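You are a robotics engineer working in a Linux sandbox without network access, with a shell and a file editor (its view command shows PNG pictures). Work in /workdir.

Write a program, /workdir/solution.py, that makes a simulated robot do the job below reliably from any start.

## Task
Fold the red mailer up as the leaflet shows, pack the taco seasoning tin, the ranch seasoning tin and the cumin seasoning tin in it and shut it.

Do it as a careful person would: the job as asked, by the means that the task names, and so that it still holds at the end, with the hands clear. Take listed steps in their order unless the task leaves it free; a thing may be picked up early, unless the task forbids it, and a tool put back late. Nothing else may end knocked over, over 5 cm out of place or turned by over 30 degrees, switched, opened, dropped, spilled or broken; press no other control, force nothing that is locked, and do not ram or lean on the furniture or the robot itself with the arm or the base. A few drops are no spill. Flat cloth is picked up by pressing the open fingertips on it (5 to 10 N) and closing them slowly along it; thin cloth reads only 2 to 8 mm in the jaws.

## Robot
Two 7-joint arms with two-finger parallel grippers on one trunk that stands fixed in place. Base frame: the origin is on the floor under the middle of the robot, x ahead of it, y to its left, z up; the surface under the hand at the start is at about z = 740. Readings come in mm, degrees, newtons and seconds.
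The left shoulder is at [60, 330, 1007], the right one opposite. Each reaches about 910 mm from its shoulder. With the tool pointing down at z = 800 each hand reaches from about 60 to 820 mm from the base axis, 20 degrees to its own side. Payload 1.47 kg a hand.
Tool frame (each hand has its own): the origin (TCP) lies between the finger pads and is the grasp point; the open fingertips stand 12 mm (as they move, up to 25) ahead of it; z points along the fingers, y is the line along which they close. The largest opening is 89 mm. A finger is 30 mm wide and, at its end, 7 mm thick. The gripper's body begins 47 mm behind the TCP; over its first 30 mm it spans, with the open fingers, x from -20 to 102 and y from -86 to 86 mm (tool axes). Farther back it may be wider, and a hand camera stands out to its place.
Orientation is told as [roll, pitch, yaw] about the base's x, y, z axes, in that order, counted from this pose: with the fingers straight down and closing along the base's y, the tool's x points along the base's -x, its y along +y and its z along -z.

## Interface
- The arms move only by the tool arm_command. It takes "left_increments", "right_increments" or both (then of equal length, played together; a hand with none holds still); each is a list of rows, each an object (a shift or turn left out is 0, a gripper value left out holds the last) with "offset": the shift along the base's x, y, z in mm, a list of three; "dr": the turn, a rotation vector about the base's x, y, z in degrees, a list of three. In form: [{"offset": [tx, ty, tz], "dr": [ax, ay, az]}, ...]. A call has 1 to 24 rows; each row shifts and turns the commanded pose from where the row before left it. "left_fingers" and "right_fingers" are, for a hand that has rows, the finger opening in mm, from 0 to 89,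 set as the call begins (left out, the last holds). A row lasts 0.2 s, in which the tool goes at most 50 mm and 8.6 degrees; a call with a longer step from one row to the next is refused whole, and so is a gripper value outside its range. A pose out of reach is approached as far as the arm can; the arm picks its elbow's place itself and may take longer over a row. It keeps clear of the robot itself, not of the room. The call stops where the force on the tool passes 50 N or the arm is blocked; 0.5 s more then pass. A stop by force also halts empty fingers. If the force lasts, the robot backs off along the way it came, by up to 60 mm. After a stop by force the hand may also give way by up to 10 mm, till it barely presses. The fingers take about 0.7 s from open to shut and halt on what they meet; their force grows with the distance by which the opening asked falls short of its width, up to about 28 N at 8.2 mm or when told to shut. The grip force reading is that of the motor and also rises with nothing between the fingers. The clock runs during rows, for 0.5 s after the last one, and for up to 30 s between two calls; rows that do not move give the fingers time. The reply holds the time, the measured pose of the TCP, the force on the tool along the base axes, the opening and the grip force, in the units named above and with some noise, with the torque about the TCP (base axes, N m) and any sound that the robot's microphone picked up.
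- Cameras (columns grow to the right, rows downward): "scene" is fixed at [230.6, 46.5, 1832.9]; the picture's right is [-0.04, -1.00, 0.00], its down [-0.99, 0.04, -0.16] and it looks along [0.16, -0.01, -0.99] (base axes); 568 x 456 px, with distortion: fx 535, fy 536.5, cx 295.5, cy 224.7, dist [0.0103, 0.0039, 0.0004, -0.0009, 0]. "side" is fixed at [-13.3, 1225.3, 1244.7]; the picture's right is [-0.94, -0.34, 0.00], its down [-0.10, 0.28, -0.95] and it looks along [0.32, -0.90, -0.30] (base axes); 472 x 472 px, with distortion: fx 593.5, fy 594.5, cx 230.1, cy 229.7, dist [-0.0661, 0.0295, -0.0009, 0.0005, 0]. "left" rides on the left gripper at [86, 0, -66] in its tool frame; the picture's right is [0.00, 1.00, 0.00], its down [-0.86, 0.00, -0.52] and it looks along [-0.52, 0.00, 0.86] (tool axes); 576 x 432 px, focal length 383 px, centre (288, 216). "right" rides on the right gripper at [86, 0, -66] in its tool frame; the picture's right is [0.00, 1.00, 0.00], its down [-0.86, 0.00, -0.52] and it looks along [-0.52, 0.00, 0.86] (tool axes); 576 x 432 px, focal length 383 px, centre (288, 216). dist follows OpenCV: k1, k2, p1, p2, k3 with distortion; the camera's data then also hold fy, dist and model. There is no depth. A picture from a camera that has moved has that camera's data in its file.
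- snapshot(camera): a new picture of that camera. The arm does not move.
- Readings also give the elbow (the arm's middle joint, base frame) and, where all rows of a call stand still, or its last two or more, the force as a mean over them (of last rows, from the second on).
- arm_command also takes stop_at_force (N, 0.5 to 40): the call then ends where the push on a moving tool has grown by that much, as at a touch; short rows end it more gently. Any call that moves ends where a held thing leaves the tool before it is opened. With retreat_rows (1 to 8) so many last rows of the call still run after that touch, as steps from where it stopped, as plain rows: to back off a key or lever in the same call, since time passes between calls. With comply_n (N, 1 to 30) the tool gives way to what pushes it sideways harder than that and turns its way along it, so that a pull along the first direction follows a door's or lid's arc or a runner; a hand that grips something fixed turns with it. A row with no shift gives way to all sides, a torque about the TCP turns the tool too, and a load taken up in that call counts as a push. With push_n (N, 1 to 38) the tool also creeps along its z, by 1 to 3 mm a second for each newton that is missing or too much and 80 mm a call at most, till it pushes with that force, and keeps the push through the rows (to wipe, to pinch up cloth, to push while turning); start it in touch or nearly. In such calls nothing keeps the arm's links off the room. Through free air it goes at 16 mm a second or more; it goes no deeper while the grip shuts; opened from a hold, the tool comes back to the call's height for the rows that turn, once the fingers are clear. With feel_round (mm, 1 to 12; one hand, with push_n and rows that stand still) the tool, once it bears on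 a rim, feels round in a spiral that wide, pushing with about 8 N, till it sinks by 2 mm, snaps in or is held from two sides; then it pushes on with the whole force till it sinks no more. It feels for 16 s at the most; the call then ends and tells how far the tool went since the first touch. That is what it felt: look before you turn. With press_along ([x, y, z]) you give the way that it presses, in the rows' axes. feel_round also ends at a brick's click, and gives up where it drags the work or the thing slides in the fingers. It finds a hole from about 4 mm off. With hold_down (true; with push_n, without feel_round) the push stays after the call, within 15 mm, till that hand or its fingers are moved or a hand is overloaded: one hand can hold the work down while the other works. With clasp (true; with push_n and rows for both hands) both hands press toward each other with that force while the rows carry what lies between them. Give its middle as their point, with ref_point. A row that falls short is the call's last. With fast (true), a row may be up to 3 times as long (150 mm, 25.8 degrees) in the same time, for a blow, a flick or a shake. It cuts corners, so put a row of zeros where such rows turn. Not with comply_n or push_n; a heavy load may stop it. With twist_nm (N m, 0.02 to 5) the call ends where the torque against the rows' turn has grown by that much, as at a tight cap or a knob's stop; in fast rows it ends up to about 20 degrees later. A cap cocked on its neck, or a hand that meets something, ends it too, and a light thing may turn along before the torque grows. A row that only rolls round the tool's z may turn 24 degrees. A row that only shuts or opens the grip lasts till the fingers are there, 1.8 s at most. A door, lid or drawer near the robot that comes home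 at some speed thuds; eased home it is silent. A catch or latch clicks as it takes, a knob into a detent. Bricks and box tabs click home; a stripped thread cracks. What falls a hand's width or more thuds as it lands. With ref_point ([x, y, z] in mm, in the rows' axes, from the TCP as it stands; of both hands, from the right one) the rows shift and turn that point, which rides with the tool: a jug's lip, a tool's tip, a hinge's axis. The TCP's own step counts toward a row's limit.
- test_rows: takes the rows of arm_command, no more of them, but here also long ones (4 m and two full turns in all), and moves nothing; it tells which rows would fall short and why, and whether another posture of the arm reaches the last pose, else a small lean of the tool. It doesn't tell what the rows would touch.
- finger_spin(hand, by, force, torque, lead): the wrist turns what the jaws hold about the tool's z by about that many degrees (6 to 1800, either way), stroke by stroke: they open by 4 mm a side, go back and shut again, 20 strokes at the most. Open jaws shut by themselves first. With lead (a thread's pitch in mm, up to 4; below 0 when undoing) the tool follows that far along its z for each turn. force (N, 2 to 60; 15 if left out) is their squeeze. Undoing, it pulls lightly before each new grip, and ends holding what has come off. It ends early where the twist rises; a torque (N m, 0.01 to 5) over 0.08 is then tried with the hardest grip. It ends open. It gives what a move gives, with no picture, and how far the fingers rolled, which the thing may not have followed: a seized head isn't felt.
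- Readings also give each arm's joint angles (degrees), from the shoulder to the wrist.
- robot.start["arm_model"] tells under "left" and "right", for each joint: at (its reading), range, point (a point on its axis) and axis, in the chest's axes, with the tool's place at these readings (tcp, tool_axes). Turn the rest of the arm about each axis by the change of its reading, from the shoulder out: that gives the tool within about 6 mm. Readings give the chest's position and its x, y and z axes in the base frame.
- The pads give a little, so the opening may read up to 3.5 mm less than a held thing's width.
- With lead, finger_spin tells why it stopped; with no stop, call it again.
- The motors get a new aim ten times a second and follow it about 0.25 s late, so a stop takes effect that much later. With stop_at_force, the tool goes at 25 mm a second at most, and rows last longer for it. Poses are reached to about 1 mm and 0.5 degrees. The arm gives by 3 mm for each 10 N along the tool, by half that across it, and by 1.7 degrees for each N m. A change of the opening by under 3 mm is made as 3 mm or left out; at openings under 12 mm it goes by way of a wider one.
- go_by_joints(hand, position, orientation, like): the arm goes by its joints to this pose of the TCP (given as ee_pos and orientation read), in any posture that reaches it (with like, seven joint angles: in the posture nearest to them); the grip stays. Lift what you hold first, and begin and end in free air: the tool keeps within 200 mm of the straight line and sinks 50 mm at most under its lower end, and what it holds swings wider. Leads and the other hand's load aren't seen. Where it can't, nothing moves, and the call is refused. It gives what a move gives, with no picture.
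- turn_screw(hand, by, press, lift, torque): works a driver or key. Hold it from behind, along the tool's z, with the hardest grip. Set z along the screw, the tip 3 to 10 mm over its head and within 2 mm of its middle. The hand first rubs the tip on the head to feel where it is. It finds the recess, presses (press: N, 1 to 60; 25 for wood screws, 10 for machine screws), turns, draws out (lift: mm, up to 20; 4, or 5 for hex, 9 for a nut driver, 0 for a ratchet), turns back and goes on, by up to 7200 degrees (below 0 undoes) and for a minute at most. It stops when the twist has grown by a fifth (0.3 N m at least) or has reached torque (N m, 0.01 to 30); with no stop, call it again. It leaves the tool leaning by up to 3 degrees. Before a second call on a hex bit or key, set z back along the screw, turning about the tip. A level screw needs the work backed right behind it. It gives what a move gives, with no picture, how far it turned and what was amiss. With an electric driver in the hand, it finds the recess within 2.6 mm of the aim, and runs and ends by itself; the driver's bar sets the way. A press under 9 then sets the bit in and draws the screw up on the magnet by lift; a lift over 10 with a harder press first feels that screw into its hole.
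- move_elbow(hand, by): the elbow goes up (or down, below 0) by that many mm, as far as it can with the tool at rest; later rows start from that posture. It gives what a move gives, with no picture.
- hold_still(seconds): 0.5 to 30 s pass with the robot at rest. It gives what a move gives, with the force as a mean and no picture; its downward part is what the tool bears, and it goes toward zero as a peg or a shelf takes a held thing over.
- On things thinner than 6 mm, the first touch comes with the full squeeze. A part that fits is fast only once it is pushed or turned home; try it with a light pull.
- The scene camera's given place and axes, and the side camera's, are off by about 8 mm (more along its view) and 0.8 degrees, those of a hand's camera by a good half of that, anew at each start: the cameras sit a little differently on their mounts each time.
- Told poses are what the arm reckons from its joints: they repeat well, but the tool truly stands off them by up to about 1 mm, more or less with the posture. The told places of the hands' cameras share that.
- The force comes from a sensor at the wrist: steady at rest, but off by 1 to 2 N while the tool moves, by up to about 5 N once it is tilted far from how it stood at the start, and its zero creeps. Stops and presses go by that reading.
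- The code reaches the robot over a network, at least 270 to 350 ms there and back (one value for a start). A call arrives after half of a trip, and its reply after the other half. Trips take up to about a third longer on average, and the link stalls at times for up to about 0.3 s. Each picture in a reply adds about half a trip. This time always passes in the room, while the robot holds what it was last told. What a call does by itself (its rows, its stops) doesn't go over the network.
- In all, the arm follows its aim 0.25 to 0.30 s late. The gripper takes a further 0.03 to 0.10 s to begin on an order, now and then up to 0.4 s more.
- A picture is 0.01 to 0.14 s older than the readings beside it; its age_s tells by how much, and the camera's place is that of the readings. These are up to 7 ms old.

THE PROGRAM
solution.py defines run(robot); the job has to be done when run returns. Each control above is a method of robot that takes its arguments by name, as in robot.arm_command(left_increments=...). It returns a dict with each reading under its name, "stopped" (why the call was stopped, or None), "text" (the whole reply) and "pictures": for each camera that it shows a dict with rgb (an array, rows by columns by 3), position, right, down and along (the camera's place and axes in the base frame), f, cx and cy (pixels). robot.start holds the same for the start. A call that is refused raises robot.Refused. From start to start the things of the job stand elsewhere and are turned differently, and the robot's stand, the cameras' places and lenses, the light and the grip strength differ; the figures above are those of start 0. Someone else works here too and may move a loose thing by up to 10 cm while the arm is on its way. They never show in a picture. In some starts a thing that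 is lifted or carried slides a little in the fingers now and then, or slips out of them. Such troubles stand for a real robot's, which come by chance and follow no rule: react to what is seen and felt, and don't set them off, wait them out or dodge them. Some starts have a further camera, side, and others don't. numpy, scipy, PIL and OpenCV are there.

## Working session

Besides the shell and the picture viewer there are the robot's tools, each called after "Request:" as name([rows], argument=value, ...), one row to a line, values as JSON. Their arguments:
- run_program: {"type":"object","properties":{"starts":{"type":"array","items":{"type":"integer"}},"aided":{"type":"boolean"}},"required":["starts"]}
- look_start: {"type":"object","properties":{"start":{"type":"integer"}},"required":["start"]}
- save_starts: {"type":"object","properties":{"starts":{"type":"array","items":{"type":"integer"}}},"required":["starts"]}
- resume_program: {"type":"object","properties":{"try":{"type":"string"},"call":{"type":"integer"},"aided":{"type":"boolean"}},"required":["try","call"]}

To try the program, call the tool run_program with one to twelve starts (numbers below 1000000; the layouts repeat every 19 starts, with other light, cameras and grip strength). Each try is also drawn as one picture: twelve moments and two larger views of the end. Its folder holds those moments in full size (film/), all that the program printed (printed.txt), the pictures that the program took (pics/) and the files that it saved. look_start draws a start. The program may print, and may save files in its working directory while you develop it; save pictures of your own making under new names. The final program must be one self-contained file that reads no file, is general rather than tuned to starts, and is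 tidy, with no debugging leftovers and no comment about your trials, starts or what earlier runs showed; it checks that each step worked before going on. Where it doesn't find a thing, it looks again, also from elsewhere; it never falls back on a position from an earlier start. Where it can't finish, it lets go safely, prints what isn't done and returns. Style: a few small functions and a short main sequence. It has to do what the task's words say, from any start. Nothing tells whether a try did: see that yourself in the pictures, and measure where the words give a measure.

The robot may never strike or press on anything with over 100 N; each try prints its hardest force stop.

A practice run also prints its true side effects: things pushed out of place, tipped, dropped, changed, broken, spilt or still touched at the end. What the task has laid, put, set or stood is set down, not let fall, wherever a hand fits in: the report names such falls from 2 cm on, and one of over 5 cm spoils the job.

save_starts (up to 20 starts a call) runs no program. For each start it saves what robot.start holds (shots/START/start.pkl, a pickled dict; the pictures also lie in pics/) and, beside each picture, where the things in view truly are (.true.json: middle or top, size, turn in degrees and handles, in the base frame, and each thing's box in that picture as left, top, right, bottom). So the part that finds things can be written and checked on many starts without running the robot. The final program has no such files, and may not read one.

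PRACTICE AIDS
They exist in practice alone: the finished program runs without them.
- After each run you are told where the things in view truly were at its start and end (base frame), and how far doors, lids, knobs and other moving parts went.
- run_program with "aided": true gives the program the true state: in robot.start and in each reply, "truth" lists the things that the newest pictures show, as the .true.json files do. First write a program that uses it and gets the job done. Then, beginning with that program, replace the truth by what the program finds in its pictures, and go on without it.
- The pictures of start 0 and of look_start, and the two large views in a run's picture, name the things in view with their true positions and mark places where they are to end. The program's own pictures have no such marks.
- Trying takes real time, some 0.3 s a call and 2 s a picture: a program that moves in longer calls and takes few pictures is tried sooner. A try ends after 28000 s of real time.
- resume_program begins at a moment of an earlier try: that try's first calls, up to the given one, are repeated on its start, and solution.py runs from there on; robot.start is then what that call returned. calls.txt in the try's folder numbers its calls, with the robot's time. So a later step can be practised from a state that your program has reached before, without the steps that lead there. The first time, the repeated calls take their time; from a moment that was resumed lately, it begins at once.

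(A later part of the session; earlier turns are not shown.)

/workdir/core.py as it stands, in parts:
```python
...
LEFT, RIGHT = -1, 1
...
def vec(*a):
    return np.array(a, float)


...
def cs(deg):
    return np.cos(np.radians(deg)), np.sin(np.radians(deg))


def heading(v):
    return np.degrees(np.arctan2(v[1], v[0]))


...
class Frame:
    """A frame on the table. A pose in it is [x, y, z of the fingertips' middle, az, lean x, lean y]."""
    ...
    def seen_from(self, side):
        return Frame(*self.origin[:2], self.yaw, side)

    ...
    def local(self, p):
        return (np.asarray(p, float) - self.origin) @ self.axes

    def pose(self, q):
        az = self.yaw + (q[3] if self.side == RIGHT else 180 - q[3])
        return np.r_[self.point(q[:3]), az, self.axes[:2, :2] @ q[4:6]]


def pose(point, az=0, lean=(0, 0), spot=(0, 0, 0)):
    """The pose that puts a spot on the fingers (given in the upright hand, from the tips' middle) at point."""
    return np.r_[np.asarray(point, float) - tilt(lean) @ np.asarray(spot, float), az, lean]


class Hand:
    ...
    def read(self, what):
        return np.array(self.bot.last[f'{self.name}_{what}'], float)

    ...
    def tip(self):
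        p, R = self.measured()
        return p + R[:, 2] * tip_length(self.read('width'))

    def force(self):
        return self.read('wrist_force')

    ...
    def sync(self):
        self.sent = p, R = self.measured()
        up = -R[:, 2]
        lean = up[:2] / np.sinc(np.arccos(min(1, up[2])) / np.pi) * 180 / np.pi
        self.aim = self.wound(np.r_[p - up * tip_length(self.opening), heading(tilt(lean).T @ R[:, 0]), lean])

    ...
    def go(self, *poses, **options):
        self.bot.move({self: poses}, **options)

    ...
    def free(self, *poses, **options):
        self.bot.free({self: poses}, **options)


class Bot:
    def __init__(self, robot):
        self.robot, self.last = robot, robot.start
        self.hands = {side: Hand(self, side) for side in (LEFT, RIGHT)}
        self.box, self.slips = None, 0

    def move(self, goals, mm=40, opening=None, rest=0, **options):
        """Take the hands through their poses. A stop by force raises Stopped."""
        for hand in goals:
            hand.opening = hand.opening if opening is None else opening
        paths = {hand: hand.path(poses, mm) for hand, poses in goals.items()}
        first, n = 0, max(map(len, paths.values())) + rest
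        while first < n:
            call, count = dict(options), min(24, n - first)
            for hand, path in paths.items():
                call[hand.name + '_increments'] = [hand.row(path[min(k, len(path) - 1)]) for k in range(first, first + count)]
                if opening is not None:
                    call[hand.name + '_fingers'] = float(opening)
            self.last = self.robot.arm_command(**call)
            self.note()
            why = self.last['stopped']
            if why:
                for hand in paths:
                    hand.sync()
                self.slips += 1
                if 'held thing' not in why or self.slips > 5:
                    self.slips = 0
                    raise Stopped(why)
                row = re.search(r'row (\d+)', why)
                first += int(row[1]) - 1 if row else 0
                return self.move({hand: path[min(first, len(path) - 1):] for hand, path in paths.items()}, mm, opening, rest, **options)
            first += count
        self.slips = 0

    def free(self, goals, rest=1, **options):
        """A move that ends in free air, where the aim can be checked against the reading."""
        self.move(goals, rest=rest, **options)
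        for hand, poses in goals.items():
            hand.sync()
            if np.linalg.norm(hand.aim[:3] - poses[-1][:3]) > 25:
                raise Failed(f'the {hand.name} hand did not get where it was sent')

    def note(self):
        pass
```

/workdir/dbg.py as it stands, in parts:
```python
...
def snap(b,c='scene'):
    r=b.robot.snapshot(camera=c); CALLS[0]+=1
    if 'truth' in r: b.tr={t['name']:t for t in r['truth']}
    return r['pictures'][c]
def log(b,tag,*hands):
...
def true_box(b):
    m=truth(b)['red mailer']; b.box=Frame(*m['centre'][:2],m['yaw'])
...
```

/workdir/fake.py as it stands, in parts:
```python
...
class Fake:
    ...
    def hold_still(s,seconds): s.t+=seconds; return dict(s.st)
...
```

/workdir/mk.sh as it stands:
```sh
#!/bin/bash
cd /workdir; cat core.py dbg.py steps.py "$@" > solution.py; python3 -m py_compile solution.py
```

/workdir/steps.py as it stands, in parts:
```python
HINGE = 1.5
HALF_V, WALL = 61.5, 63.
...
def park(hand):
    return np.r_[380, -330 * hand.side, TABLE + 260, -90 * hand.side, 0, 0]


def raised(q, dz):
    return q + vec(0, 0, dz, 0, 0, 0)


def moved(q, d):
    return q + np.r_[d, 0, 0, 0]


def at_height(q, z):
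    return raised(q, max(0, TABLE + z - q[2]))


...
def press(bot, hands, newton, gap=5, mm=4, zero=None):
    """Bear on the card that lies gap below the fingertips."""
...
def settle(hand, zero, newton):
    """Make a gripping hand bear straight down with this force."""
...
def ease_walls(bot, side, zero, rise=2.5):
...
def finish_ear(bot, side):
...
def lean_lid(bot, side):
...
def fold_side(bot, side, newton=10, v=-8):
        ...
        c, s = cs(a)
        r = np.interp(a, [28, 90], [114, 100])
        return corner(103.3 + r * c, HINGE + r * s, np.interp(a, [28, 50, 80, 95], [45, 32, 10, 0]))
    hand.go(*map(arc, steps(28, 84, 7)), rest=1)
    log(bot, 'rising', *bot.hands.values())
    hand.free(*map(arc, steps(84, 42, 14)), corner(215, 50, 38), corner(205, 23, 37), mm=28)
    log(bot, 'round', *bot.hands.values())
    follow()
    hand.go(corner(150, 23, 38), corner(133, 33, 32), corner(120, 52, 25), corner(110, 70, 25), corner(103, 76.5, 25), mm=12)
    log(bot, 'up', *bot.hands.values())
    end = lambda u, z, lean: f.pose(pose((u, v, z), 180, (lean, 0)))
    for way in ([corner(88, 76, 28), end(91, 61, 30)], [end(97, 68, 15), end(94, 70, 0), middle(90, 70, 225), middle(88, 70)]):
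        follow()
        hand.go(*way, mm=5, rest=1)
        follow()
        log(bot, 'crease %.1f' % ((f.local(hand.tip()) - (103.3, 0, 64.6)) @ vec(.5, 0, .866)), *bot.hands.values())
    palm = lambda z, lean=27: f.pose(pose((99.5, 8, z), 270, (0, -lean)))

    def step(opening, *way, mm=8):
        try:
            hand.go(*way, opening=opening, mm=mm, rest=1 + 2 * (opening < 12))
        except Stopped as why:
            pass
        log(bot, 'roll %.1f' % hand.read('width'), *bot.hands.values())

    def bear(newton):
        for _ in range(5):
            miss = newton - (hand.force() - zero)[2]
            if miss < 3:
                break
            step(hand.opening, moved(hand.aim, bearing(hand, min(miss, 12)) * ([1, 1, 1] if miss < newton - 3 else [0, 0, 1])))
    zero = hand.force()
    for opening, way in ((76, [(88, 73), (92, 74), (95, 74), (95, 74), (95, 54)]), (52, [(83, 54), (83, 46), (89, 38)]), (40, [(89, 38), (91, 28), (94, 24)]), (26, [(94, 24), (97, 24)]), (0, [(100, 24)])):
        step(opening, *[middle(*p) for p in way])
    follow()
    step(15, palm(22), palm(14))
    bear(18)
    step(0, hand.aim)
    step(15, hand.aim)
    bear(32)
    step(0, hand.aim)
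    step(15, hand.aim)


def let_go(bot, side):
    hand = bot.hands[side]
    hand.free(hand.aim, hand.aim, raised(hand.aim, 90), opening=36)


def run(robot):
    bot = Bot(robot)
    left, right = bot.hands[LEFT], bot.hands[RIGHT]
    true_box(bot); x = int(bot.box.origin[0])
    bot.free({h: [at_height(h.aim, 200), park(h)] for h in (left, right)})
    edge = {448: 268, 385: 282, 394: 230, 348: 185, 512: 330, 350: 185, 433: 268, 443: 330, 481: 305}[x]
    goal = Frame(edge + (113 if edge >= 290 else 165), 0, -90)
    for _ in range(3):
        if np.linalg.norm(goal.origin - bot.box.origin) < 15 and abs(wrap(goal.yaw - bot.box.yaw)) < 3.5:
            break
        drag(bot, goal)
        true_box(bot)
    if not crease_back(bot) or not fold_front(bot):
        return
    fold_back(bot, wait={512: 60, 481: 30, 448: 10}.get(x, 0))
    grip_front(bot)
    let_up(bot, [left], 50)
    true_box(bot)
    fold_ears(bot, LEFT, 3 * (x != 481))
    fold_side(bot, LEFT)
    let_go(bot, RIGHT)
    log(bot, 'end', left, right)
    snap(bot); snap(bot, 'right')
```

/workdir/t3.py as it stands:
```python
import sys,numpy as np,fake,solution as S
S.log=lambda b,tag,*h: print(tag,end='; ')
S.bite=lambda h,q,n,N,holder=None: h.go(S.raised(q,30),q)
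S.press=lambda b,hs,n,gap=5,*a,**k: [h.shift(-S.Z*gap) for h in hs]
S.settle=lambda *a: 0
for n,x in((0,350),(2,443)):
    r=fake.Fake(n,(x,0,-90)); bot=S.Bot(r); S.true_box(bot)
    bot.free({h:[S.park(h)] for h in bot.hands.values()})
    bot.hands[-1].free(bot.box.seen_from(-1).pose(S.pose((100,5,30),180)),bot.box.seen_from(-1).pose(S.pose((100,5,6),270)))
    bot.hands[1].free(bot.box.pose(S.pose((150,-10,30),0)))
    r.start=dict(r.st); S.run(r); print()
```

```bash
cd /workdir; python3 - <<'E'
s=open('core.py').read()
s=s.replace("""                for hand in paths:
                    hand.sync()
                self.slips += 1""","""                for hand in self.hands.values():
                    hand.sync()
                self.slips += 1""")
s=s.replace("self.box, self.slips = None, 0","self.box, self.slips, self.clicks = None, 0, 0")
s=s.replace("""            self.note()
            why""","""            self.note()
            self.clicks += str(self.last.get('heard')).count('click')
            why""")
open('core.py','w').write(s)
s=open('steps.py').read()
s=s.replace("""    hand.go(corner(150, 23, 38), corner(133, 33, 32), corner(120, 52, 25), corner(110, 70, 25), corner(103, 76.5, 25), mm=12)
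""","""    way = [corner(150, 23, 38), corner(133, 33, 32), corner(120, 52, 25), corner(110, 70, 25), corner(103, 76.5, 25)]
    for part in ([way] if side == LEFT else [[q] for q in way]):
        hand.go(*part, mm=12)
        log(bot, 'up', *bot.hands.values())
""").replace("""        log(bot, 'up', *bot.hands.values())
    log(bot, 'up', *bot.hands.values())
""","""        log(bot, 'up', *bot.hands.values())
""")
s=s.replace("""    bear(18)
    step(0, hand.aim)
    step(15, hand.aim)
    bear(32)
    step(0, hand.aim)
    step(15, hand.aim)
""","""    bot.clicks = 0
    for newton in (18, 20, 24, 28):
        bear(newton)
        if bot.clicks < 2:
            step(0, hand.aim)
            step(15, hand.aim)
        if bot.clicks >= 2:
            break
    hand.free(np.r_[hand.tip(), hand.aim[3:]], f.pose(pose((100, 0, 30), 270)), opening=22)
    log(bot, 'locked', *bot.hands.values())
    return bot.clicks >= 2


def clamp_wall(bot, side):
    hand, f = bot.hands[side], bot.box.seen_from(side)
    zero = hand.force()
    hand.go(f.pose(pose((100, 0, 7), 270)))
    hand.go(f.pose(pose((100, 0, 1.5), 270)), opening=18, mm=2, rest=2)
    hand.go(hand.aim, opening=0, rest=2)
    log(bot, 'clamped %.1f' % hand.read('width'), *bot.hands.values())
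    settle(hand, zero, 20)


def pack(bot, side, tin, spot):
    hand = bot.hands[side]
    grasp = Frame(*tin, bot.box.yaw, side).pose(pose((0, 0, 20), 270, (0, -12)))
    place = bot.box.seen_from(side).pose(pose((*spot, 23.5), 270, (0, -12)))
    hand.free(at_height(hand.aim, 130), raised(grasp, 110), raised(grasp, 30), grasp, opening=76)
    empty = hand.force()
    hand.go(raised(hand.aim, 0), opening=44, rest=3)
    log(bot, 'tin %.1f' % hand.read('width'), hand)
    hand.free(raised(grasp, 100), rest=3)
    print('weight', hand.force() - empty)
    hand.free(raised(place, 100), raised(place, 12))
    hand.go(place, mm=4, rest=1)
    log(bot, 'tin down %.1f' % hand.read('width'), hand)
    hand.go(hand.aim, opening=55, rest=2)
    hand.free(raised(place, 100))


def tuck_pose(f, lid, tuck, u=0, r=10):
    (c, s), (c2, s2) = cs(lid), cs(lid + tuck)
    return f.pose(pose((u, HALF_V - 119.6 * s - r * s2, 64.4 + 119.6 * c + r * c2), 0, (0, -(lid + tuck))))


def pinch_tuck(bot, side):
    hand, f = bot.hands[side], bot.box.seen_from(side)
    at = lambda u, v, z, az=0: f.pose(pose((u, v, z), az))
    hand.free(at(130, 80, 270), at(0, 80, 270), at(0, 80, 200), opening=76)
    hand.free(tuck_pose(f, 0, 0), opening=30)
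    hand.go(hand.aim, opening=0, rest=2)
    log(bot, 'tuck held %.1f' % hand.read('width'), hand)


def fold_wing(bot, side):
    hand, f = bot.hands[side], bot.box.seen_from(side)
    at = lambda u, ahead: f.pose(pose((u, HALF_V - ahead + 18, 140), 0, (50, 0)))
    hand.free(f.pose(pose((200, -20, 150), 0, (25, 0))), at(195, -32), at(136, -28), opening=36)
    for way in ([at(132, 0), at(126, 18)], [at(112, 28), at(92, 28)], [at(62, 28), at(62, 21)]):
        hand.go(*way, mm=12, rest=1)
        log(bot, 'wing', *bot.hands.values())
    hand.go(hand.aim, opening=12, rest=4)
    log(bot, 'wing pinched %.1f' % hand.read('width'), *bot.hands.values())
    hand.free(at(62, 21), at(62, 28), at(100, 28), at(160, 28), opening=36, mm=20)
    log(bot, 'wing set', *bot.hands.values())


def hold_top(bot, side, newton=16):
    hand, f = bot.hands[side], bot.box.seen_from(side)
    at = lambda u, z, az=270, lean=40: f.pose(pose((u, -25, z), az, (lean, 0), (7, 0, 0)))
    hand.free(at(190, 150, 0, 0), at(190, 150, 180, 0), at(170, 110), at(101.5, 85), at(101.5, 71), opening=0)
    press(bot, [hand], newton)


def fold_tuck(bot, side):
    hand, f = bot.hands[side], bot.box.seen_from(side)
    for way in ([(-10, 20), (-20, 40)], [(-30, 60), (-38, 80)], [(-42, 93), (-46, 106)]):
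        hand.go(*[tuck_pose(f, *q) for q in way], mm=12, rest=1)
        log(bot, 'tuck', *bot.hands.values())
    hand.go(*[tuck_pose(f, *q) for q in ((-38, 90), (-30, 72), (-22, 55))], mm=12)
    hand.free(tuck_pose(f, -22, 55), tuck_pose(f, -22, 55, r=75), opening=30)
    log(bot, 'tuck set', *bot.hands.values())


def shut_lid(bot, side, opening=74, u=-10):
    hand, f = bot.hands[side], bot.box.seen_from(side)
    along = lambda a: vec(-cs(a)[1], cs(a)[0])
    hinge = vec(HALF_V, 64.4)

    def by_rear(lid, s, lean, off=0):
        rear = hinge + s * along(lid) + (HINGE + off) * along(lid - 90)
        return f.pose(pose((u, *(rear + opening / 2 * along(90 - lean))), 0, (0, lean)))

    def astride(lid, tuck, r):
        front = hinge + 119.6 * along(lid) + r * along(lid + tuck) + HINGE * along(lid + tuck - 90)
        d = front - hinge - HINGE * along(lid - 90)
        s = d @ along(lid) - np.sqrt(opening ** 2 - (d @ along(lid + 90)) ** 2)
        return by_rear(lid, s, 90 - heading((d - s * along(lid))[::-1] * [1, -1]))
    hand.free(raised(by_rear(-25, 108, 0, 12), 75), by_rear(-25, 108, 0, 12), opening=opening)
    for way in ([by_rear(a, 108, np.interp(a, [-5, 25], [0, 25])) for a in (-20, -10, 0, 10, 20)], [by_rear(30, 100, 25), by_rear(38, 90, 22)],
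                [astride(42, 58, 50), astride(43, 70, 48)], [astride(44, 82, 46), astride(45, 94, 44)], [astride(46, 104, 42), astride(48, 112, 40)],
                [astride(54, 112, 40), astride(60, 112, 39)], [astride(66, 110, 37)]):
        hand.go(*way, mm=10, rest=1)
        log(bot, 'lid', *bot.hands.values())
    snap(bot, 'side') if 'side' in bot.robot.start['pictures'] else None
    other = bot.hands[-side]
    other.free(np.r_[other.tip(), other.aim[3:]], moved(raised(other.aim, 30), f.axes @ X * -30))
    opening = 89
    hand.go(by_rear(68, 45, -12), by_rear(76, 45, -8), by_rear(84, 45, -4), opening=opening, mm=6, rest=1)
    log(bot, 'lid', *bot.hands.values())
    hand.free(raised(hand.aim, 50), mm=15)
    log(bot, 'lid free', *bot.hands.values())
    hand.free(f.pose(pose((0, -40, 115), 0)), opening=0, rest=2)
    hand.go(f.pose(pose((0, -44, 72), 0)), mm=8, rest=1)
    log(bot, 'lid', hand)
    for z in (66, 62, 58):
        hand.go(f.pose(pose((0, -44, z), 0)), mm=3, rest=2)
        log(bot, 'lid', hand)
    hand.free(raised(hand.aim, 60), mm=10)
    log(bot, 'lid free', hand)
""")
open('steps.py','w').write(s)
open('e.py','w').write('''

def run(robot):
    bot = Bot(robot)
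    left, right = bot.hands[LEFT], bot.hands[RIGHT]
    true_box(bot)
    lean_lid(bot, RIGHT)
    true_box(bot)
    ease_walls(bot, LEFT, vec(0, 0, 0))
    true_box(bot)
    finish_ear(bot, LEFT)
    true_box(bot)
    if not fold_side(bot, LEFT):
        return
    true_box(bot)
    clamp_wall(bot, LEFT)
    true_box(bot)
    finish_ear(bot, RIGHT)
    true_box(bot)
    if not fold_side(bot, RIGHT):
        return
    let_go(bot, LEFT)
    right.free(raised(right.aim, 100), park(right))
    snap(bot)
    true_box(bot)
    for side, tin, spot in ((LEFT, (744, 251), (-36, 26)), (LEFT, (614, 229), (36, 26)), (RIGHT, (521, -308), (0, -19))):
        if side == RIGHT:
            left.free(park(left))
            right.free(bot.box.pose(pose((330, -60, 260), 180)), bot.box.pose(pose((330, -60, 260), 270)))
        pack(bot, side, tin, spot)
    right.free(bot.box.pose(pose((250, -40, 170), 270)), bot.box.pose(pose((250, -40, 170), 180)), bot.box.pose(pose((250, -40, 170), 0)))
    snap(bot)
    true_box(bot)
    print('PACKED')
    finish(bot)


def finish(bot):
    left, right = bot.hands[LEFT], bot.hands[RIGHT]
    pinch_tuck(bot, LEFT)
    fold_wing(bot, RIGHT)
    left.free(left.aim, raised(left.aim, 70), moved(raised(left.aim, 70), vec(0, 220, 0)), opening=30)
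    right.free(bot.box.pose(pose((190, 60, 270), 0)))
    log(bot, 'handed', left, right)
    true_box(bot)
    pinch_tuck(bot, RIGHT)
    fold_wing(bot, LEFT)
    true_box(bot)
    hold_top(bot, LEFT)
    fold_tuck(bot, RIGHT)
    true_box(bot)
    shut_lid(bot, RIGHT)
    bot.free({h: [at_height(h.aim, 200), park(h)] for h in (right,)})
    bot.last = bot.robot.hold_still(seconds=3); snap(bot)
    log(bot, 'end', left, right)
''')
E
cat >> t3.py <<'E'
E
sed -i 's/^S.settle=.*/S.settle=lambda *a: 0\n_fs=S.fold_side\nS.fold_side=lambda *a: _fs(*a) or True/' t3.py
./mk.sh e.py; python3 t3.py | sed 's/roll [0-9.]*; //g' | grep -v "TEXT arms 11" | cut -c1-190 | tail -70
```

```text
straddled; pinched; ear; ear set; shift [-7.00000000e-01  1.55431223e-16  0.00000000e+00] [-7.00000000e-01 -1.55431223e-16  0.00000000e+00]
peeled; rising; round; lifted; rising; round; up; crease -9.3; crease -3.0;    TEXT left near limit row 1 [347. 100. 691.] [  39.   22.   -4.  144. -107.   11.  -39.]
locked; clamped 0.0; ear; ear set; shift [ 7.00000000e-01 -1.55431223e-16  0.00000000e+00] [-7.00000000e-01  1.55431223e-16  0.00000000e+00]
peeled; rising; round; lifted; rising; round; up; up; up; up; up; crease -9.3; crease -3.0;    TEXT right near limit row 1 [ 347. -100.  691.] [  39.   22.   -4.  144. -107.   11.  -39.]
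locked;    TEXT left near limit row 9 [670. 224. 886.] [  12.   26.   -2.   98.   -1.   46. -169.]
   TEXT left near limit row 0 [739. 251. 783.] [   7.   46.   -0.   84.   -2.   38. -172.]
tin 44.0;    TEXT left near limit row 0 [739. 251. 816.] [   7.   43.   -0.   84.   -2.   41. -172.]
weight [0. 0. 0.]
   TEXT left near limit row 0 [708. 227. 883.] [   9.   32.    0.   90.   -3.   46. -169.]
tin down 44.0; tin 44.0; weight [0. 0. 0.]
tin down 44.0;    TEXT right near limit row 10 [ 290. -330. 1025.] [ -8. -51.   5. 147.   4.  84. 175.]
   TEXT right near limit row 0 [ 290. -330. 1017.] [ -8. -52.   5. 149.   4.  83. 175.]
   TEXT right near limit row 22 [ 513. -308.  889.] [   4.   -4.   -1.  139.   -1.   33. -169.]
   TEXT right near limit row 0 [ 518. -308.  846.] [   3.    2.   -0.  141.   -1.   25. -175.]
   TEXT right near limit row 0 [ 516. -308.  783.] [   2.   12.    0.  142.   -2.   14. -175.]
tin 44.0;    TEXT right near limit row 0 [ 516. -308.  816.] [   2.    6.    1.  142.   -2.   20. -175.]
weight [0. 0. 0.]
   TEXT right near limit row 0 [ 497. -277.  883.] [   6.   -6.    1.  142.   -3.   32. -171.]
tin down 44.0; PACKED
tuck held 0.0; wing; wing; wing; wing pinched 12.0; wing set; handed; tuck held 0.0; wing; wing; wing; wing pinched 12.0; wing set;    TEXT left near limit row 17 [325. 181. 883.] [  20.  -3
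   TEXT left near limit row 0 [325. 112. 834.] [  88.  -38.  -74.  169.   11.   12. -175.]
   TEXT left near limit row 0 [325. 112. 829.] [  90.  -38.  -76.  169.   10.   11. -175.]
tuck;    TEXT right near limit row 2 [458.   0. 931.] [ 45.  -0.   0. 133. -52.  32. 175.]
tuck;    TEXT right near limit row 0 [464.   0. 920.] [ 47.   1.  -1. 134. -76.  33. 175.]
tuck;    TEXT right near limit row 0 [463.   0. 912.] [ 47.   3.   3. 136. -93.  40. 175.]
   TEXT right near limit row 0 [437.   0. 944.] [ 46.  -4.   1. 134. -44.  35. 171.]
tuck set; lid; lid; lid; lid; lid; lid; lid;    TEXT left near limit row 0 [325. 112. 829.] [  90.  -38.  -76.  169.   10.   11. -175.]
lid; lid free; lid; lid; lid; lid; lid free; end; 
straddled; pinched; ear; ear set; shift [-7.00000000e-01  1.55431223e-16  0.00000000e+00] [-7.00000000e-01 -1.55431223e-16  0.00000000e+00]
peeled; rising; round; lifted; rising; round; up; crease -9.3; crease -3.0;    TEXT left near limit row 2 [438. 100. 786.] [  36.   10.   -7.  145.  -49.   12. -104.]
   TEXT left near limit row 0 [440. 100. 770.] [ 32.  13.  -3. 142. -85.  12. -69.]
   TEXT left near limit row 1 [440. 100. 691.] [ 31.  29.  -5. 133. -92.   7. -62.]
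locked; clamped 0.0; ear; ear set; shift [ 7.00000000e-01 -1.55431223e-16  0.00000000e+00] [-7.00000000e-01  1.55431223e-16  0.00000000e+00]
peeled; rising; round; lifted; rising; round; up; up; up; up; up; crease -9.3; crease -3.0;    TEXT right near limit row 2 [ 438. -100.  786.] [  36.   10.   -7.  145.  -49.   12. -104.]
   TEXT right near limit row 0 [ 440. -100.  770.] [ 32.  13.  -3. 142. -85.  12. -69.]
   TEXT right near limit row 1 [ 440. -100.  691.] [ 31.  29.  -5. 133. -92.   7. -62.]
locked;    TEXT left near limit row 7 [674. 217. 887.] [  13.   28.   -2.   96.   -1.   47. -168.]
   TEXT left near limit row 0 [739. 251. 783.] [   7.   46.   -0.   84.   -2.   38. -172.]
tin 44.0;    TEXT left near limit row 0 [739. 251. 816.] [   7.   43.   -0.   84.   -2.   41. -172.]
weight [0. 0. 0.]
   TEXT left near limit row 0 [712. 222. 883.] [  10.   33.    0.   89.   -3.   46. -168.]
tin down 44.0; tin 44.0; weight [0. 0. 0.]
tin down 44.0;    TEXT right near limit row 9 [ 383. -330. 1025.] [ -3. -31.   3. 136.   1.  75. 171.]
   TEXT right near limit row 0 [ 383. -330. 1017.] [-10. -31.   8. 137.   4.  74. 175.]
   TEXT right near limit row 22 [ 515. -308.  889.] [   3.   -4.   -0.  139.   -1.   33. -169.]
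   TEXT right near limit row 0 [ 518. -308.  846.] [   3.    2.   -0.  141.   -1.   25. -175.]
   TEXT right near limit row 0 [ 516. -308.  783.] [   2.   12.    0.  142.   -2.   14. -175.]
tin 44.0;    TEXT right near limit row 0 [ 516. -308.  816.] [   2.    6.    1.  142.   -2.   20. -175.]
weight [0. 0. 0.]
   TEXT right near limit row 0 [ 505. -274.  883.] [   7.   -4.    1.  140.   -3.   32. -170.]
tin down 44.0; PACKED
tuck held 0.0; wing; wing; wing; wing pinched 12.0; wing set; handed; tuck held 0.0; wing; wing; wing; wing pinched 12.0; wing set;    TEXT left near limit row 16 [418. 181. 886.] [  14.  -1
   TEXT left near limit row 0 [418. 112. 834.] [  31.    2.  -13.  145.   68.   42. -175.]
   TEXT left near limit row 0 [418. 112. 829.] [  27.    3.   -9.  145.   69.   42. -175.]
tuck;    TEXT right near limit row 3 [555.   0. 924.] [ 44.  12.  -7. 120. -63.  26. 175.]
tuck;    TEXT right near limit row 0 [557.   0. 920.] [ 51.  13. -14. 121. -74.  25. 175.]
tuck;    TEXT right near limit row 0 [556.   0. 912.] [ 31.  14.  10. 123. -98.  35. 175.]
tuck set; lid; lid; lid; lid; lid; lid; lid;    TEXT left near limit row 0 [418. 112. 829.] [  24.    3.   -6.  145.   69.   41. -175.]
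lid; lid free; lid; lid; lid; lid; lid free; end; 
```

```bash
cd /workdir; python3 - <<'E'
s=open('steps.py').read()
s=s.replace("grasp = Frame(*tin, bot.box.yaw, side).pose(pose((0, 0, 20), 270, (0, -12)))","grasp = Frame(*tin, bot.box.yaw, side).pose(pose((0, 0, 20), 180, (-12, 0)))")
s=s.replace("def tuck_pose(f, lid, tuck, u=0, r=10):","def tuck_pose(f, lid, tuck, u=20, r=10):").replace("r * c2), 0, (0, -(lid + tuck))))","r * c2), 180, (0, -(lid + tuck))))")
s=s.replace("at = lambda u, v, z, az=0: f.pose(pose((u, v, z), az))\n    hand.free(at(130, 80, 270), at(0, 80, 270), at(0, 80, 200), opening=76)","at = lambda u, v, z: f.pose(pose((u, v, z), 180))\n    hand.free(at_height(hand.aim, 270), at(20, 80, 270), at(20, 80, 200), opening=76)")
s=s.replace("at = lambda u, z, az=270, lean=40:","at = lambda u, z, az=90, lean=40:").replace("hand.free(at(190, 150, 0, 0), at(190, 150, 180, 0), at(170, 110),","hand.free(at(190, 150, 0, 25), at(170, 110),")
s=s.replace("hand.free(raised(by_rear(-25, 108, 0, 12), 75), by_rear","hand.free(at_height(hand.aim, 250), raised(by_rear(-25, 108, 0, 12), 85), by_rear")
open('steps.py','w').write(s)
s=open('e.py').read()
s=s.replace("            right.free(bot.box.pose(pose((330, -60, 260), 180)), bot.box.pose(pose((330, -60, 260), 270)))\n","")
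s=s.replace("right.free(bot.box.pose(pose((250, -40, 170), 270)), bot.box.pose(pose((250, -40, 170), 180)), bot.box.pose(pose((250, -40, 170), 0)))","right.free(bot.box.pose(pose((250, -40, 170), 0)))")
open('e.py','w').write(s)
E
./mk.sh e.py; python3 t3.py | sed 's/roll [0-9.]*; //g; s/   TEXT/\nTEXT/g' | grep -v "TEXT arms 11[89]" | cut -c1-150 | grep -v "^peeled\|^shift\|^locked\|^stradd\|^$\|^weight" | tail -60
```

```text
lid back; lid set; 
eased; 
TEXT left near limit row 1 [347. 100. 691.] [  39.   22.   -4.  144. -107.   11.  -39.]
TEXT right near limit row 1 [ 347. -100.  691.] [  39.   22.   -4.  144. -107.   11.  -39.]
tin down 44.0; tin 44.0; weight [0. 0. 0.]
tin down 44.0; tin 44.0; weight [0. 0. 0.]
tin down 44.0; PACKED
tuck held 0.0; wing; wing; wing; wing pinched 12.0; wing set; handed; tuck held 0.0; wing; wing; wing; wing pinched 12.0; wing set; tuck; tuck; tuck; 
lid back; lid set; 
eased; 
TEXT left near limit row 2 [438. 100. 786.] [  36.   10.   -7.  145.  -49.   12. -104.]
TEXT left near limit row 0 [440. 100. 770.] [ 32.  13.  -3. 142. -85.  12. -69.]
TEXT left near limit row 1 [440. 100. 691.] [ 31.  29.  -5. 133. -92.   7. -62.]
TEXT right near limit row 2 [ 438. -100.  786.] [  36.   10.   -7.  145.  -49.   12. -104.]
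TEXT right near limit row 0 [ 440. -100.  770.] [ 32.  13.  -3. 142. -85.  12. -69.]
TEXT right near limit row 1 [ 440. -100.  691.] [ 31.  29.  -5. 133. -92.   7. -62.]
tin down 44.0; tin 44.0; weight [0. 0. 0.]
tin down 44.0; tin 44.0; weight [0. 0. 0.]
tin down 44.0; PACKED
tuck held 0.0; wing; wing; wing; wing pinched 12.0; wing set; handed; tuck held 0.0; wing; wing; wing; wing pinched 12.0; wing set; tuck; tuck; tuck; 
```

```bash
cd /workdir; python3 - <<'E'
s=open('steps.py').read()
s=s.replace("    hand.free(at_height(hand.aim, 130), raised(grasp, 110), raised(grasp, 30), grasp, opening=76)","    aside = bot.box.seen_from(side).pose(pose((290, -20, 130), 180))\n    hand.free(at_height(hand.aim, 130), aside, raised(grasp, 110), raised(grasp, 30), grasp, opening=76)")
s=s.replace("    hand.free(raised(place, 100), raised(place, 12))","    hand.free(aside, bot.box.seen_from(side).pose(pose((100, -30, 125), 270, (0, -12))), raised(place, 100), raised(place, 12))")
s=s.replace("    hand.go(hand.aim, opening=55, rest=2)\n    hand.free(raised(place, 100))","    hand.go(hand.aim, opening=55, rest=2)\n    hand.free(raised(place, 100), bot.box.seen_from(side).pose(pose((100, -30, 125), 270, (0, -12))))")
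open('steps.py','w').write(s)
E
./mk.sh e.py; python3 t3.py | sed 's/roll [0-9.]*; //g; s/   TEXT/\nTEXT/g' | grep -v "TEXT arms 11[89]" | cut -c1-150 | grep -v "^peeled\|^shift\|^locked\|^stradd\|^$\|^weight\|100\. " | tail -60
python3 - <<'E'
import numpy as np,solution as S,fake
r=fake.Fake(2,(443,0,-90)); bot=S.Bot(r); S.true_box(bot)
class H:
    aim=np.r_[443,0,900,0,0,0.]
    def go(s,*q,**k):
        for p in q: print(np.round(bot.box.local(p[:3])[1:]),np.round(p[4]),end=' | ')
        print()
    free=go
    def tip(s): return s.aim[:3]
bot.hands={1:H(),-1:H()}; S.log=lambda *a:0; S.snap=lambda *a:0
S.shut_lid(bot,1)
E
```

```text
lid back; lid set; 
eased; 
tin down 44.0; tin 44.0; weight [0. 0. 0.]
tin down 44.0; tin 44.0; weight [0. 0. 0.]
tin down 44.0; PACKED
tuck held 0.0; wing; wing; wing; wing pinched 12.0; wing set; handed; tuck held 0.0; wing; wing; wing; wing pinched 12.0; wing set; tuck; tuck; tuck; 
lid back; lid set; 
eased; 
tin down 44.0; tin 44.0; weight [0. 0. 0.]
tin down 44.0; tin 44.0; weight [0. 0. 0.]
tin down 44.0; PACKED
tuck held 0.0; wing; wing; wing; wing pinched 12.0; wing set; handed; tuck held 0.0; wing; wing; wing; wing pinched 12.0; wing set; tuck; tuck; tuck; 
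[  0. 250.] 0.0 | [ 82. 242.] 0.0 | [ 82. 157.] 0.0 | 
[ 63. 165.] 0.0 | [ 45. 170.] 0.0 | [ 26. 175.] 4.0 | [  8. 179.] 12.0 | [ -9. 180.] 21.0 | 
[-21. 167.] 25.0 | [-27. 150.] 22.0 | 
[-32. 138.] 12.0 | [-28. 129.] 8.0 | 
[-23. 120.] 7.0 | [-16. 112.] 7.0 | 
[-10. 106.] 9.0 | [ -6. 101.] 10.0 | 
[-9. 94.] 4.0 | [-12.  86.] -1.0 | 
[-15.  80.] -6.0 | 
[  0. 160.] 0.0 | [  0. 190.] 0.0 | 
[-23.  73.] -12.0 | [-26.  71.] -8.0 | [-27.  67.] -4.0 | 
[  0. 210.] 0.0 | 
[-40. 115.] 0.0 | 
[-44.  72.] 0.0 | 
[-44.  66.] 0.0 | 
[-44.  62.] 0.0 | 
[-44.  58.] 0.0 | 
[  0. 220.] 0.0 | 
```

Request:
resume_program(try="030_start11", call=69, aided=true)

```text
start 11: the program ran to its end; ended at 600 s after 172 calls; force stops 0; side effects: none; picture: runs/046_start11/film.png
truly, at the start (base frame, mm): red mailer middle [448.0, 17.0, 741.0], turned -97.0 degrees; taco seasoning tin middle [744.0, 251.0, 757.0], turned -36.0 degrees; red mailer inside top [452.0, 16.0, 743.0], turned -97.0 degrees; ranch seasoning tin middle [614.0, 229.0, 757.0], turned -119.0 degrees; cumin seasoning tin middle [521.0, -308.0, 757.0], turned 75.0 degrees; red mailer right wall top middle [427.0, -152.0, 741.0], turned to 0.0 degrees (shut 90.0, open 0.0); red mailer right inner wall middle [423.0, -186.0, 741.0], turned to 0.0 degrees (shut 90.0, open 0.0); red mailer right outer wall middle [431.0, -117.0, 741.0], turned to 0.0 degrees (shut 90.0, open 0.0); red mailer right back ear middle [523.0, -121.0, 741.0], turned to 0.0 degrees (shut 90.0, open 0.0); red mailer right front ear middle [341.0, -99.0, 741.0], turned to -0.0 degrees (shut 90.0, open 0.0); red mailer right lid wing middle [618.0, -120.0, 741.0], turned to 0.0 degrees (shut 90.0, open 0.0);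 red mailer back wall middle [540.0, 6.0, 741.0], turned to -0.0 degrees (shut 90.0, open 0.0); red mailer front wall middle [355.0, 28.0, 741.0], turned to 0.0 degrees (shut 90.0, open 0.0); red mailer lid middle [631.0, -5.0, 741.0], turned to -0.0 degrees (shut 90.0, open 0.0); red mailer left outer wall middle [464.0, 151.0, 741.0], turned to 0.0 degrees (shut 90.0, open 0.0); red mailer left back ear middle [554.0, 132.0, 741.0], turned to 0.0 degrees (shut 90.0, open 0.0)
truly, at the end (base frame, mm): red mailer middle [443.0, -8.0, 741.0], turned -92.0 degrees; taco seasoning tin middle [468.0, -45.0, 760.0], turned -126.0 degrees; ranch seasoning tin middle [418.0, 167.0, 757.0], turned -165.0 degrees; red mailer left lid wing middle [444.0, 83.0, 821.0], turned to 92.3 degrees (shut 90.0, open 0.0); red mailer left wall top middle [447.0, 92.0, 805.0], turned to 87.0 degrees (shut 90.0, open 0.0); red mailer left front ear middle [414.0, 94.0, 771.0], turned to 89.6 degrees (shut 90.0, open 0.0); red mailer left outer wall middle [447.0, 96.0, 773.0], turned to 89.6 degrees (shut 90.0, open 0.0); red mailer left inner wall middle [447.0, 88.0, 774.0], turned to 92.3 degrees (shut 90.0, open 0.0); red mailer left back ear middle [480.0, 91.0, 771.0], turned to 89.6 degrees (shut 90.0, open 0.0); red mailer tuck flap middle [379.0, -5.0, 865.0], turned to 52.9 degrees (shut 90.0, open 0.0); red mailer lid middle [454.0, -8.0, 839.0], turned to 53.5 degrees (shut 90.0, open 0.0); red mailer front wall middle [382.0, -5.0, 773.0], turned to 90.9 degrees (shut 90.0, open 0.0); red mailer back wall middle [504.0, -10.0, 773.0], turned to 91.2 degrees (shut 90.0, open 0.0); red mailer right lid wing middle [436.0, -99.0, 821.0], turned to 92.0 degrees (shut 90.0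, open 0.0); red mailer right wall top middle [439.0, -108.0, 805.0], turned to 85.1 degrees (shut 90.0, open 0.0); red mailer right inner wall middle [439.0, -104.0, 774.0], turned to 94.2 degrees (shut 90.0, open 0.0)
truly, parts that move: red mailer right wall top turns from 90 (shut) to 0 (open) degrees: 0 at the start, 0 to 85.3 on the way, 85.1 at the end; red mailer right inner wall turns from 90 (shut) to 0 (open) degrees: 0 at the start, 0 to 108.4 on the way, 94.2 at the end; red mailer right outer wall turns from 90 (shut) to 0 (open) degrees: 0 at the start, -0.1 to 91 on the way, 89.6 at the end; red mailer right back ear turns from 90 (shut) to 0 (open) degrees: 0 at the start, 0 to 160.8 on the way, 89.6 at the end; red mailer right front ear turns from 90 (shut) to 0 (open) degrees: -0 at the start, -0 to 110.2 on the way, 89.5 at the end; red mailer right lid wing turns from 90 (shut) to 0 (open) degrees: 0 at the start, -1.1 to 170.1 on the way, 92 at the end; red mailer back wall turns from 90 (shut) to 0 (open) degrees: -0 at the start, -0 to 92.2 on the way, 91.2 at the end; red mailer front wall turns from 90 (shut) to 0 (open) degrees: 0 at the start, 0 to 92.2 on the way, 90.9 at the end
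B=91 F=90 Lbe=90 Lfe=90 Li=92 Lw=92 Lo=90 Lt=87 Lid=17 Rw=92 T=52 Lsum~269@65
154 567s lid L(-96.8,-24.9,67.5)F(-0.1,-1.0,15.3) R(-10.0,-26.8,150.8)F(-0.8,0.5,2.2) B=91 F=90 Lbe=90 Lfe=90 Li=92 Lw=92 Lo=90 Lt=87 Lid=35 Rw=92 T=52 Lsum~269@65
155 569s lid L(-96.8,-24.9,67.5)F(-0.2,-0.7,15.4) R(-10.6,-28.3,129.9)F(-1.3,-0.6,2.6) F=90 Lbe=90 Lfe=90 Li=92 Lw=92 Lo=90 Lt=87 Lid=40 Rw=92 Rt=85 T=73 B~111 Lsum~269@65
156 570s lid L(-96.8,-24.9,67.5)F(-0.1,-0.7,15.3) R(-10.8,-17.2,114.4)F(-1.3,-1.8,5.2) B=91 F=90 Lbe=90 Lfe=90 Li=92 Lw=92 Lo=90 Lt=87 Lid=42 Rw=92 T=94 Lsum~269@65
   TEXT stopped in row 3 (right hand): the held thing left the tool; the commanded pose is now the measured one
158 573s lid L(-96.8,-25.0,68.8)F(-0.7,-1.5,3.8) R(-11.1,-4.5,103.4)F(-0.6,-0.5,5.6) B=91 F=90 Lbe=90 Lfe=90 Li=92 Lw=92 Lo=90 Lt=87 Lid=42 Rw=92 T=115 Lsum~269@65
159 575s lid L(-96.8,-25.0,68.8)F(-0.7,-1.2,3.7) R(-10.8,-10.5,88.7)F(-1.7,-0.2,5.2) B=91 F=90 Lbe=90 Lfe=90 Li=92 Lw=92 Lo=90 Lt=87 Lid=55 Rw=92 T=116 Lsum~269@65
160 576s lid L(-96.7,-25.0,68.9)F(-0.7,-1.4,3.6) R(-11.2,-13.4,81.7)F(-0.5,-0.4,5.8) B=91 F=90 Lbe=90 Lfe=90 Li=92 Lw=93 Lo=90 Lt=87 Lid=61 Rw=92 T=115 Lsum~269@65
162 580s lid L(-126.8,-25.5,97.4)F(0.0,-0.6,0.2) R(-10.0,-26.6,67.0)F(-0.5,-0.0,3.5) B=91 F=90 Lbe=90 Lfe=90 Li=92 Lw=92 Lo=90 Lt=87 Lid=83 Rw=92 T=66 Lsum~269@65 box[0 7 0]/0/t0
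163 582s lid free L(-126.8,-25.5,97.3)F(0.1,-0.8,0.1) R(-9.9,-26.6,116.8)F(-0.4,-0.4,-0.1) F=90 Lbe=90 Lfe=90 Li=92 Lw=92 Lo=90 Lt=87 Lid=52 Rw=92 Rt=85 T=66 B~113 Lsum~269@65 box[0 7 0]/0/t0
165 585s lid R(0.7,-44.2,72.4)F(-0.5,-0.7,2.7) F=91 Lbe=90 Lfe=90 Li=92 Lw=92 Lo=90 Lt=87 Lid=86 Rw=92 Rt=85 T=57 B~129 Lsum~269@65 box[6 7 0]/0/t0
166 587s lid R(0.3,-43.8,70.0)F(1.8,-2.8,10.4) F=91 Lbe=90 Lfe=90 Li=92 Lw=92 Lo=90 Lt=87 Lid=87 Rw=92 Rt=85 T=49 B~129 Lsum~269@65 box[6 7 0]/0/t0
167 589s lid R(0.0,-43.8,69.3)F(4.2,-5.0,17.2) F=91 Lbe=90 Lfe=90 Li=92 Lw=92 Lo=90 Lt=87 Lid=87 Rw=92 Rt=85 T=42 B~130 Lsum~269@65 box[6 7 0]/0/t0
168 590s lid R(-0.2,-43.3,68.4)F(6.0,-6.7,23.3) F=91 Lbe=90 Lfe=90 Li=92 Lw=92 Lo=90 Lt=87 Lid=87 Rw=92 Rt=85 T=36 B~130 Lsum~269@65 box[6 8 0]/0/t0
169 592s lid free R(0.4,-44.4,117.1)F(-0.6,-0.9,0.3) F=91 Lbe=90 Lfe=90 Li=92 Lw=92 Lo=90 Lt=87 Lid=63 Rw=92 Rt=85 T=53 B~118 Lsum~269@65 box[6 8 0]/0/t0
171 600s end L(-126.9,-25.5,97.4)F(0.0,-0.7,0.3) R(330.3,-43.3,259.5)F(-0.5,-0.3,-0.3) B=91 F=91 Lbe=90 Lfe=90 Li=92 Lw=92 Lo=90 Lt=87 Lid=54 Ri=94 Rt=85 T=53 Lsum~269@65 Rsum~269@65 box[6 8 0]/0/t0
```

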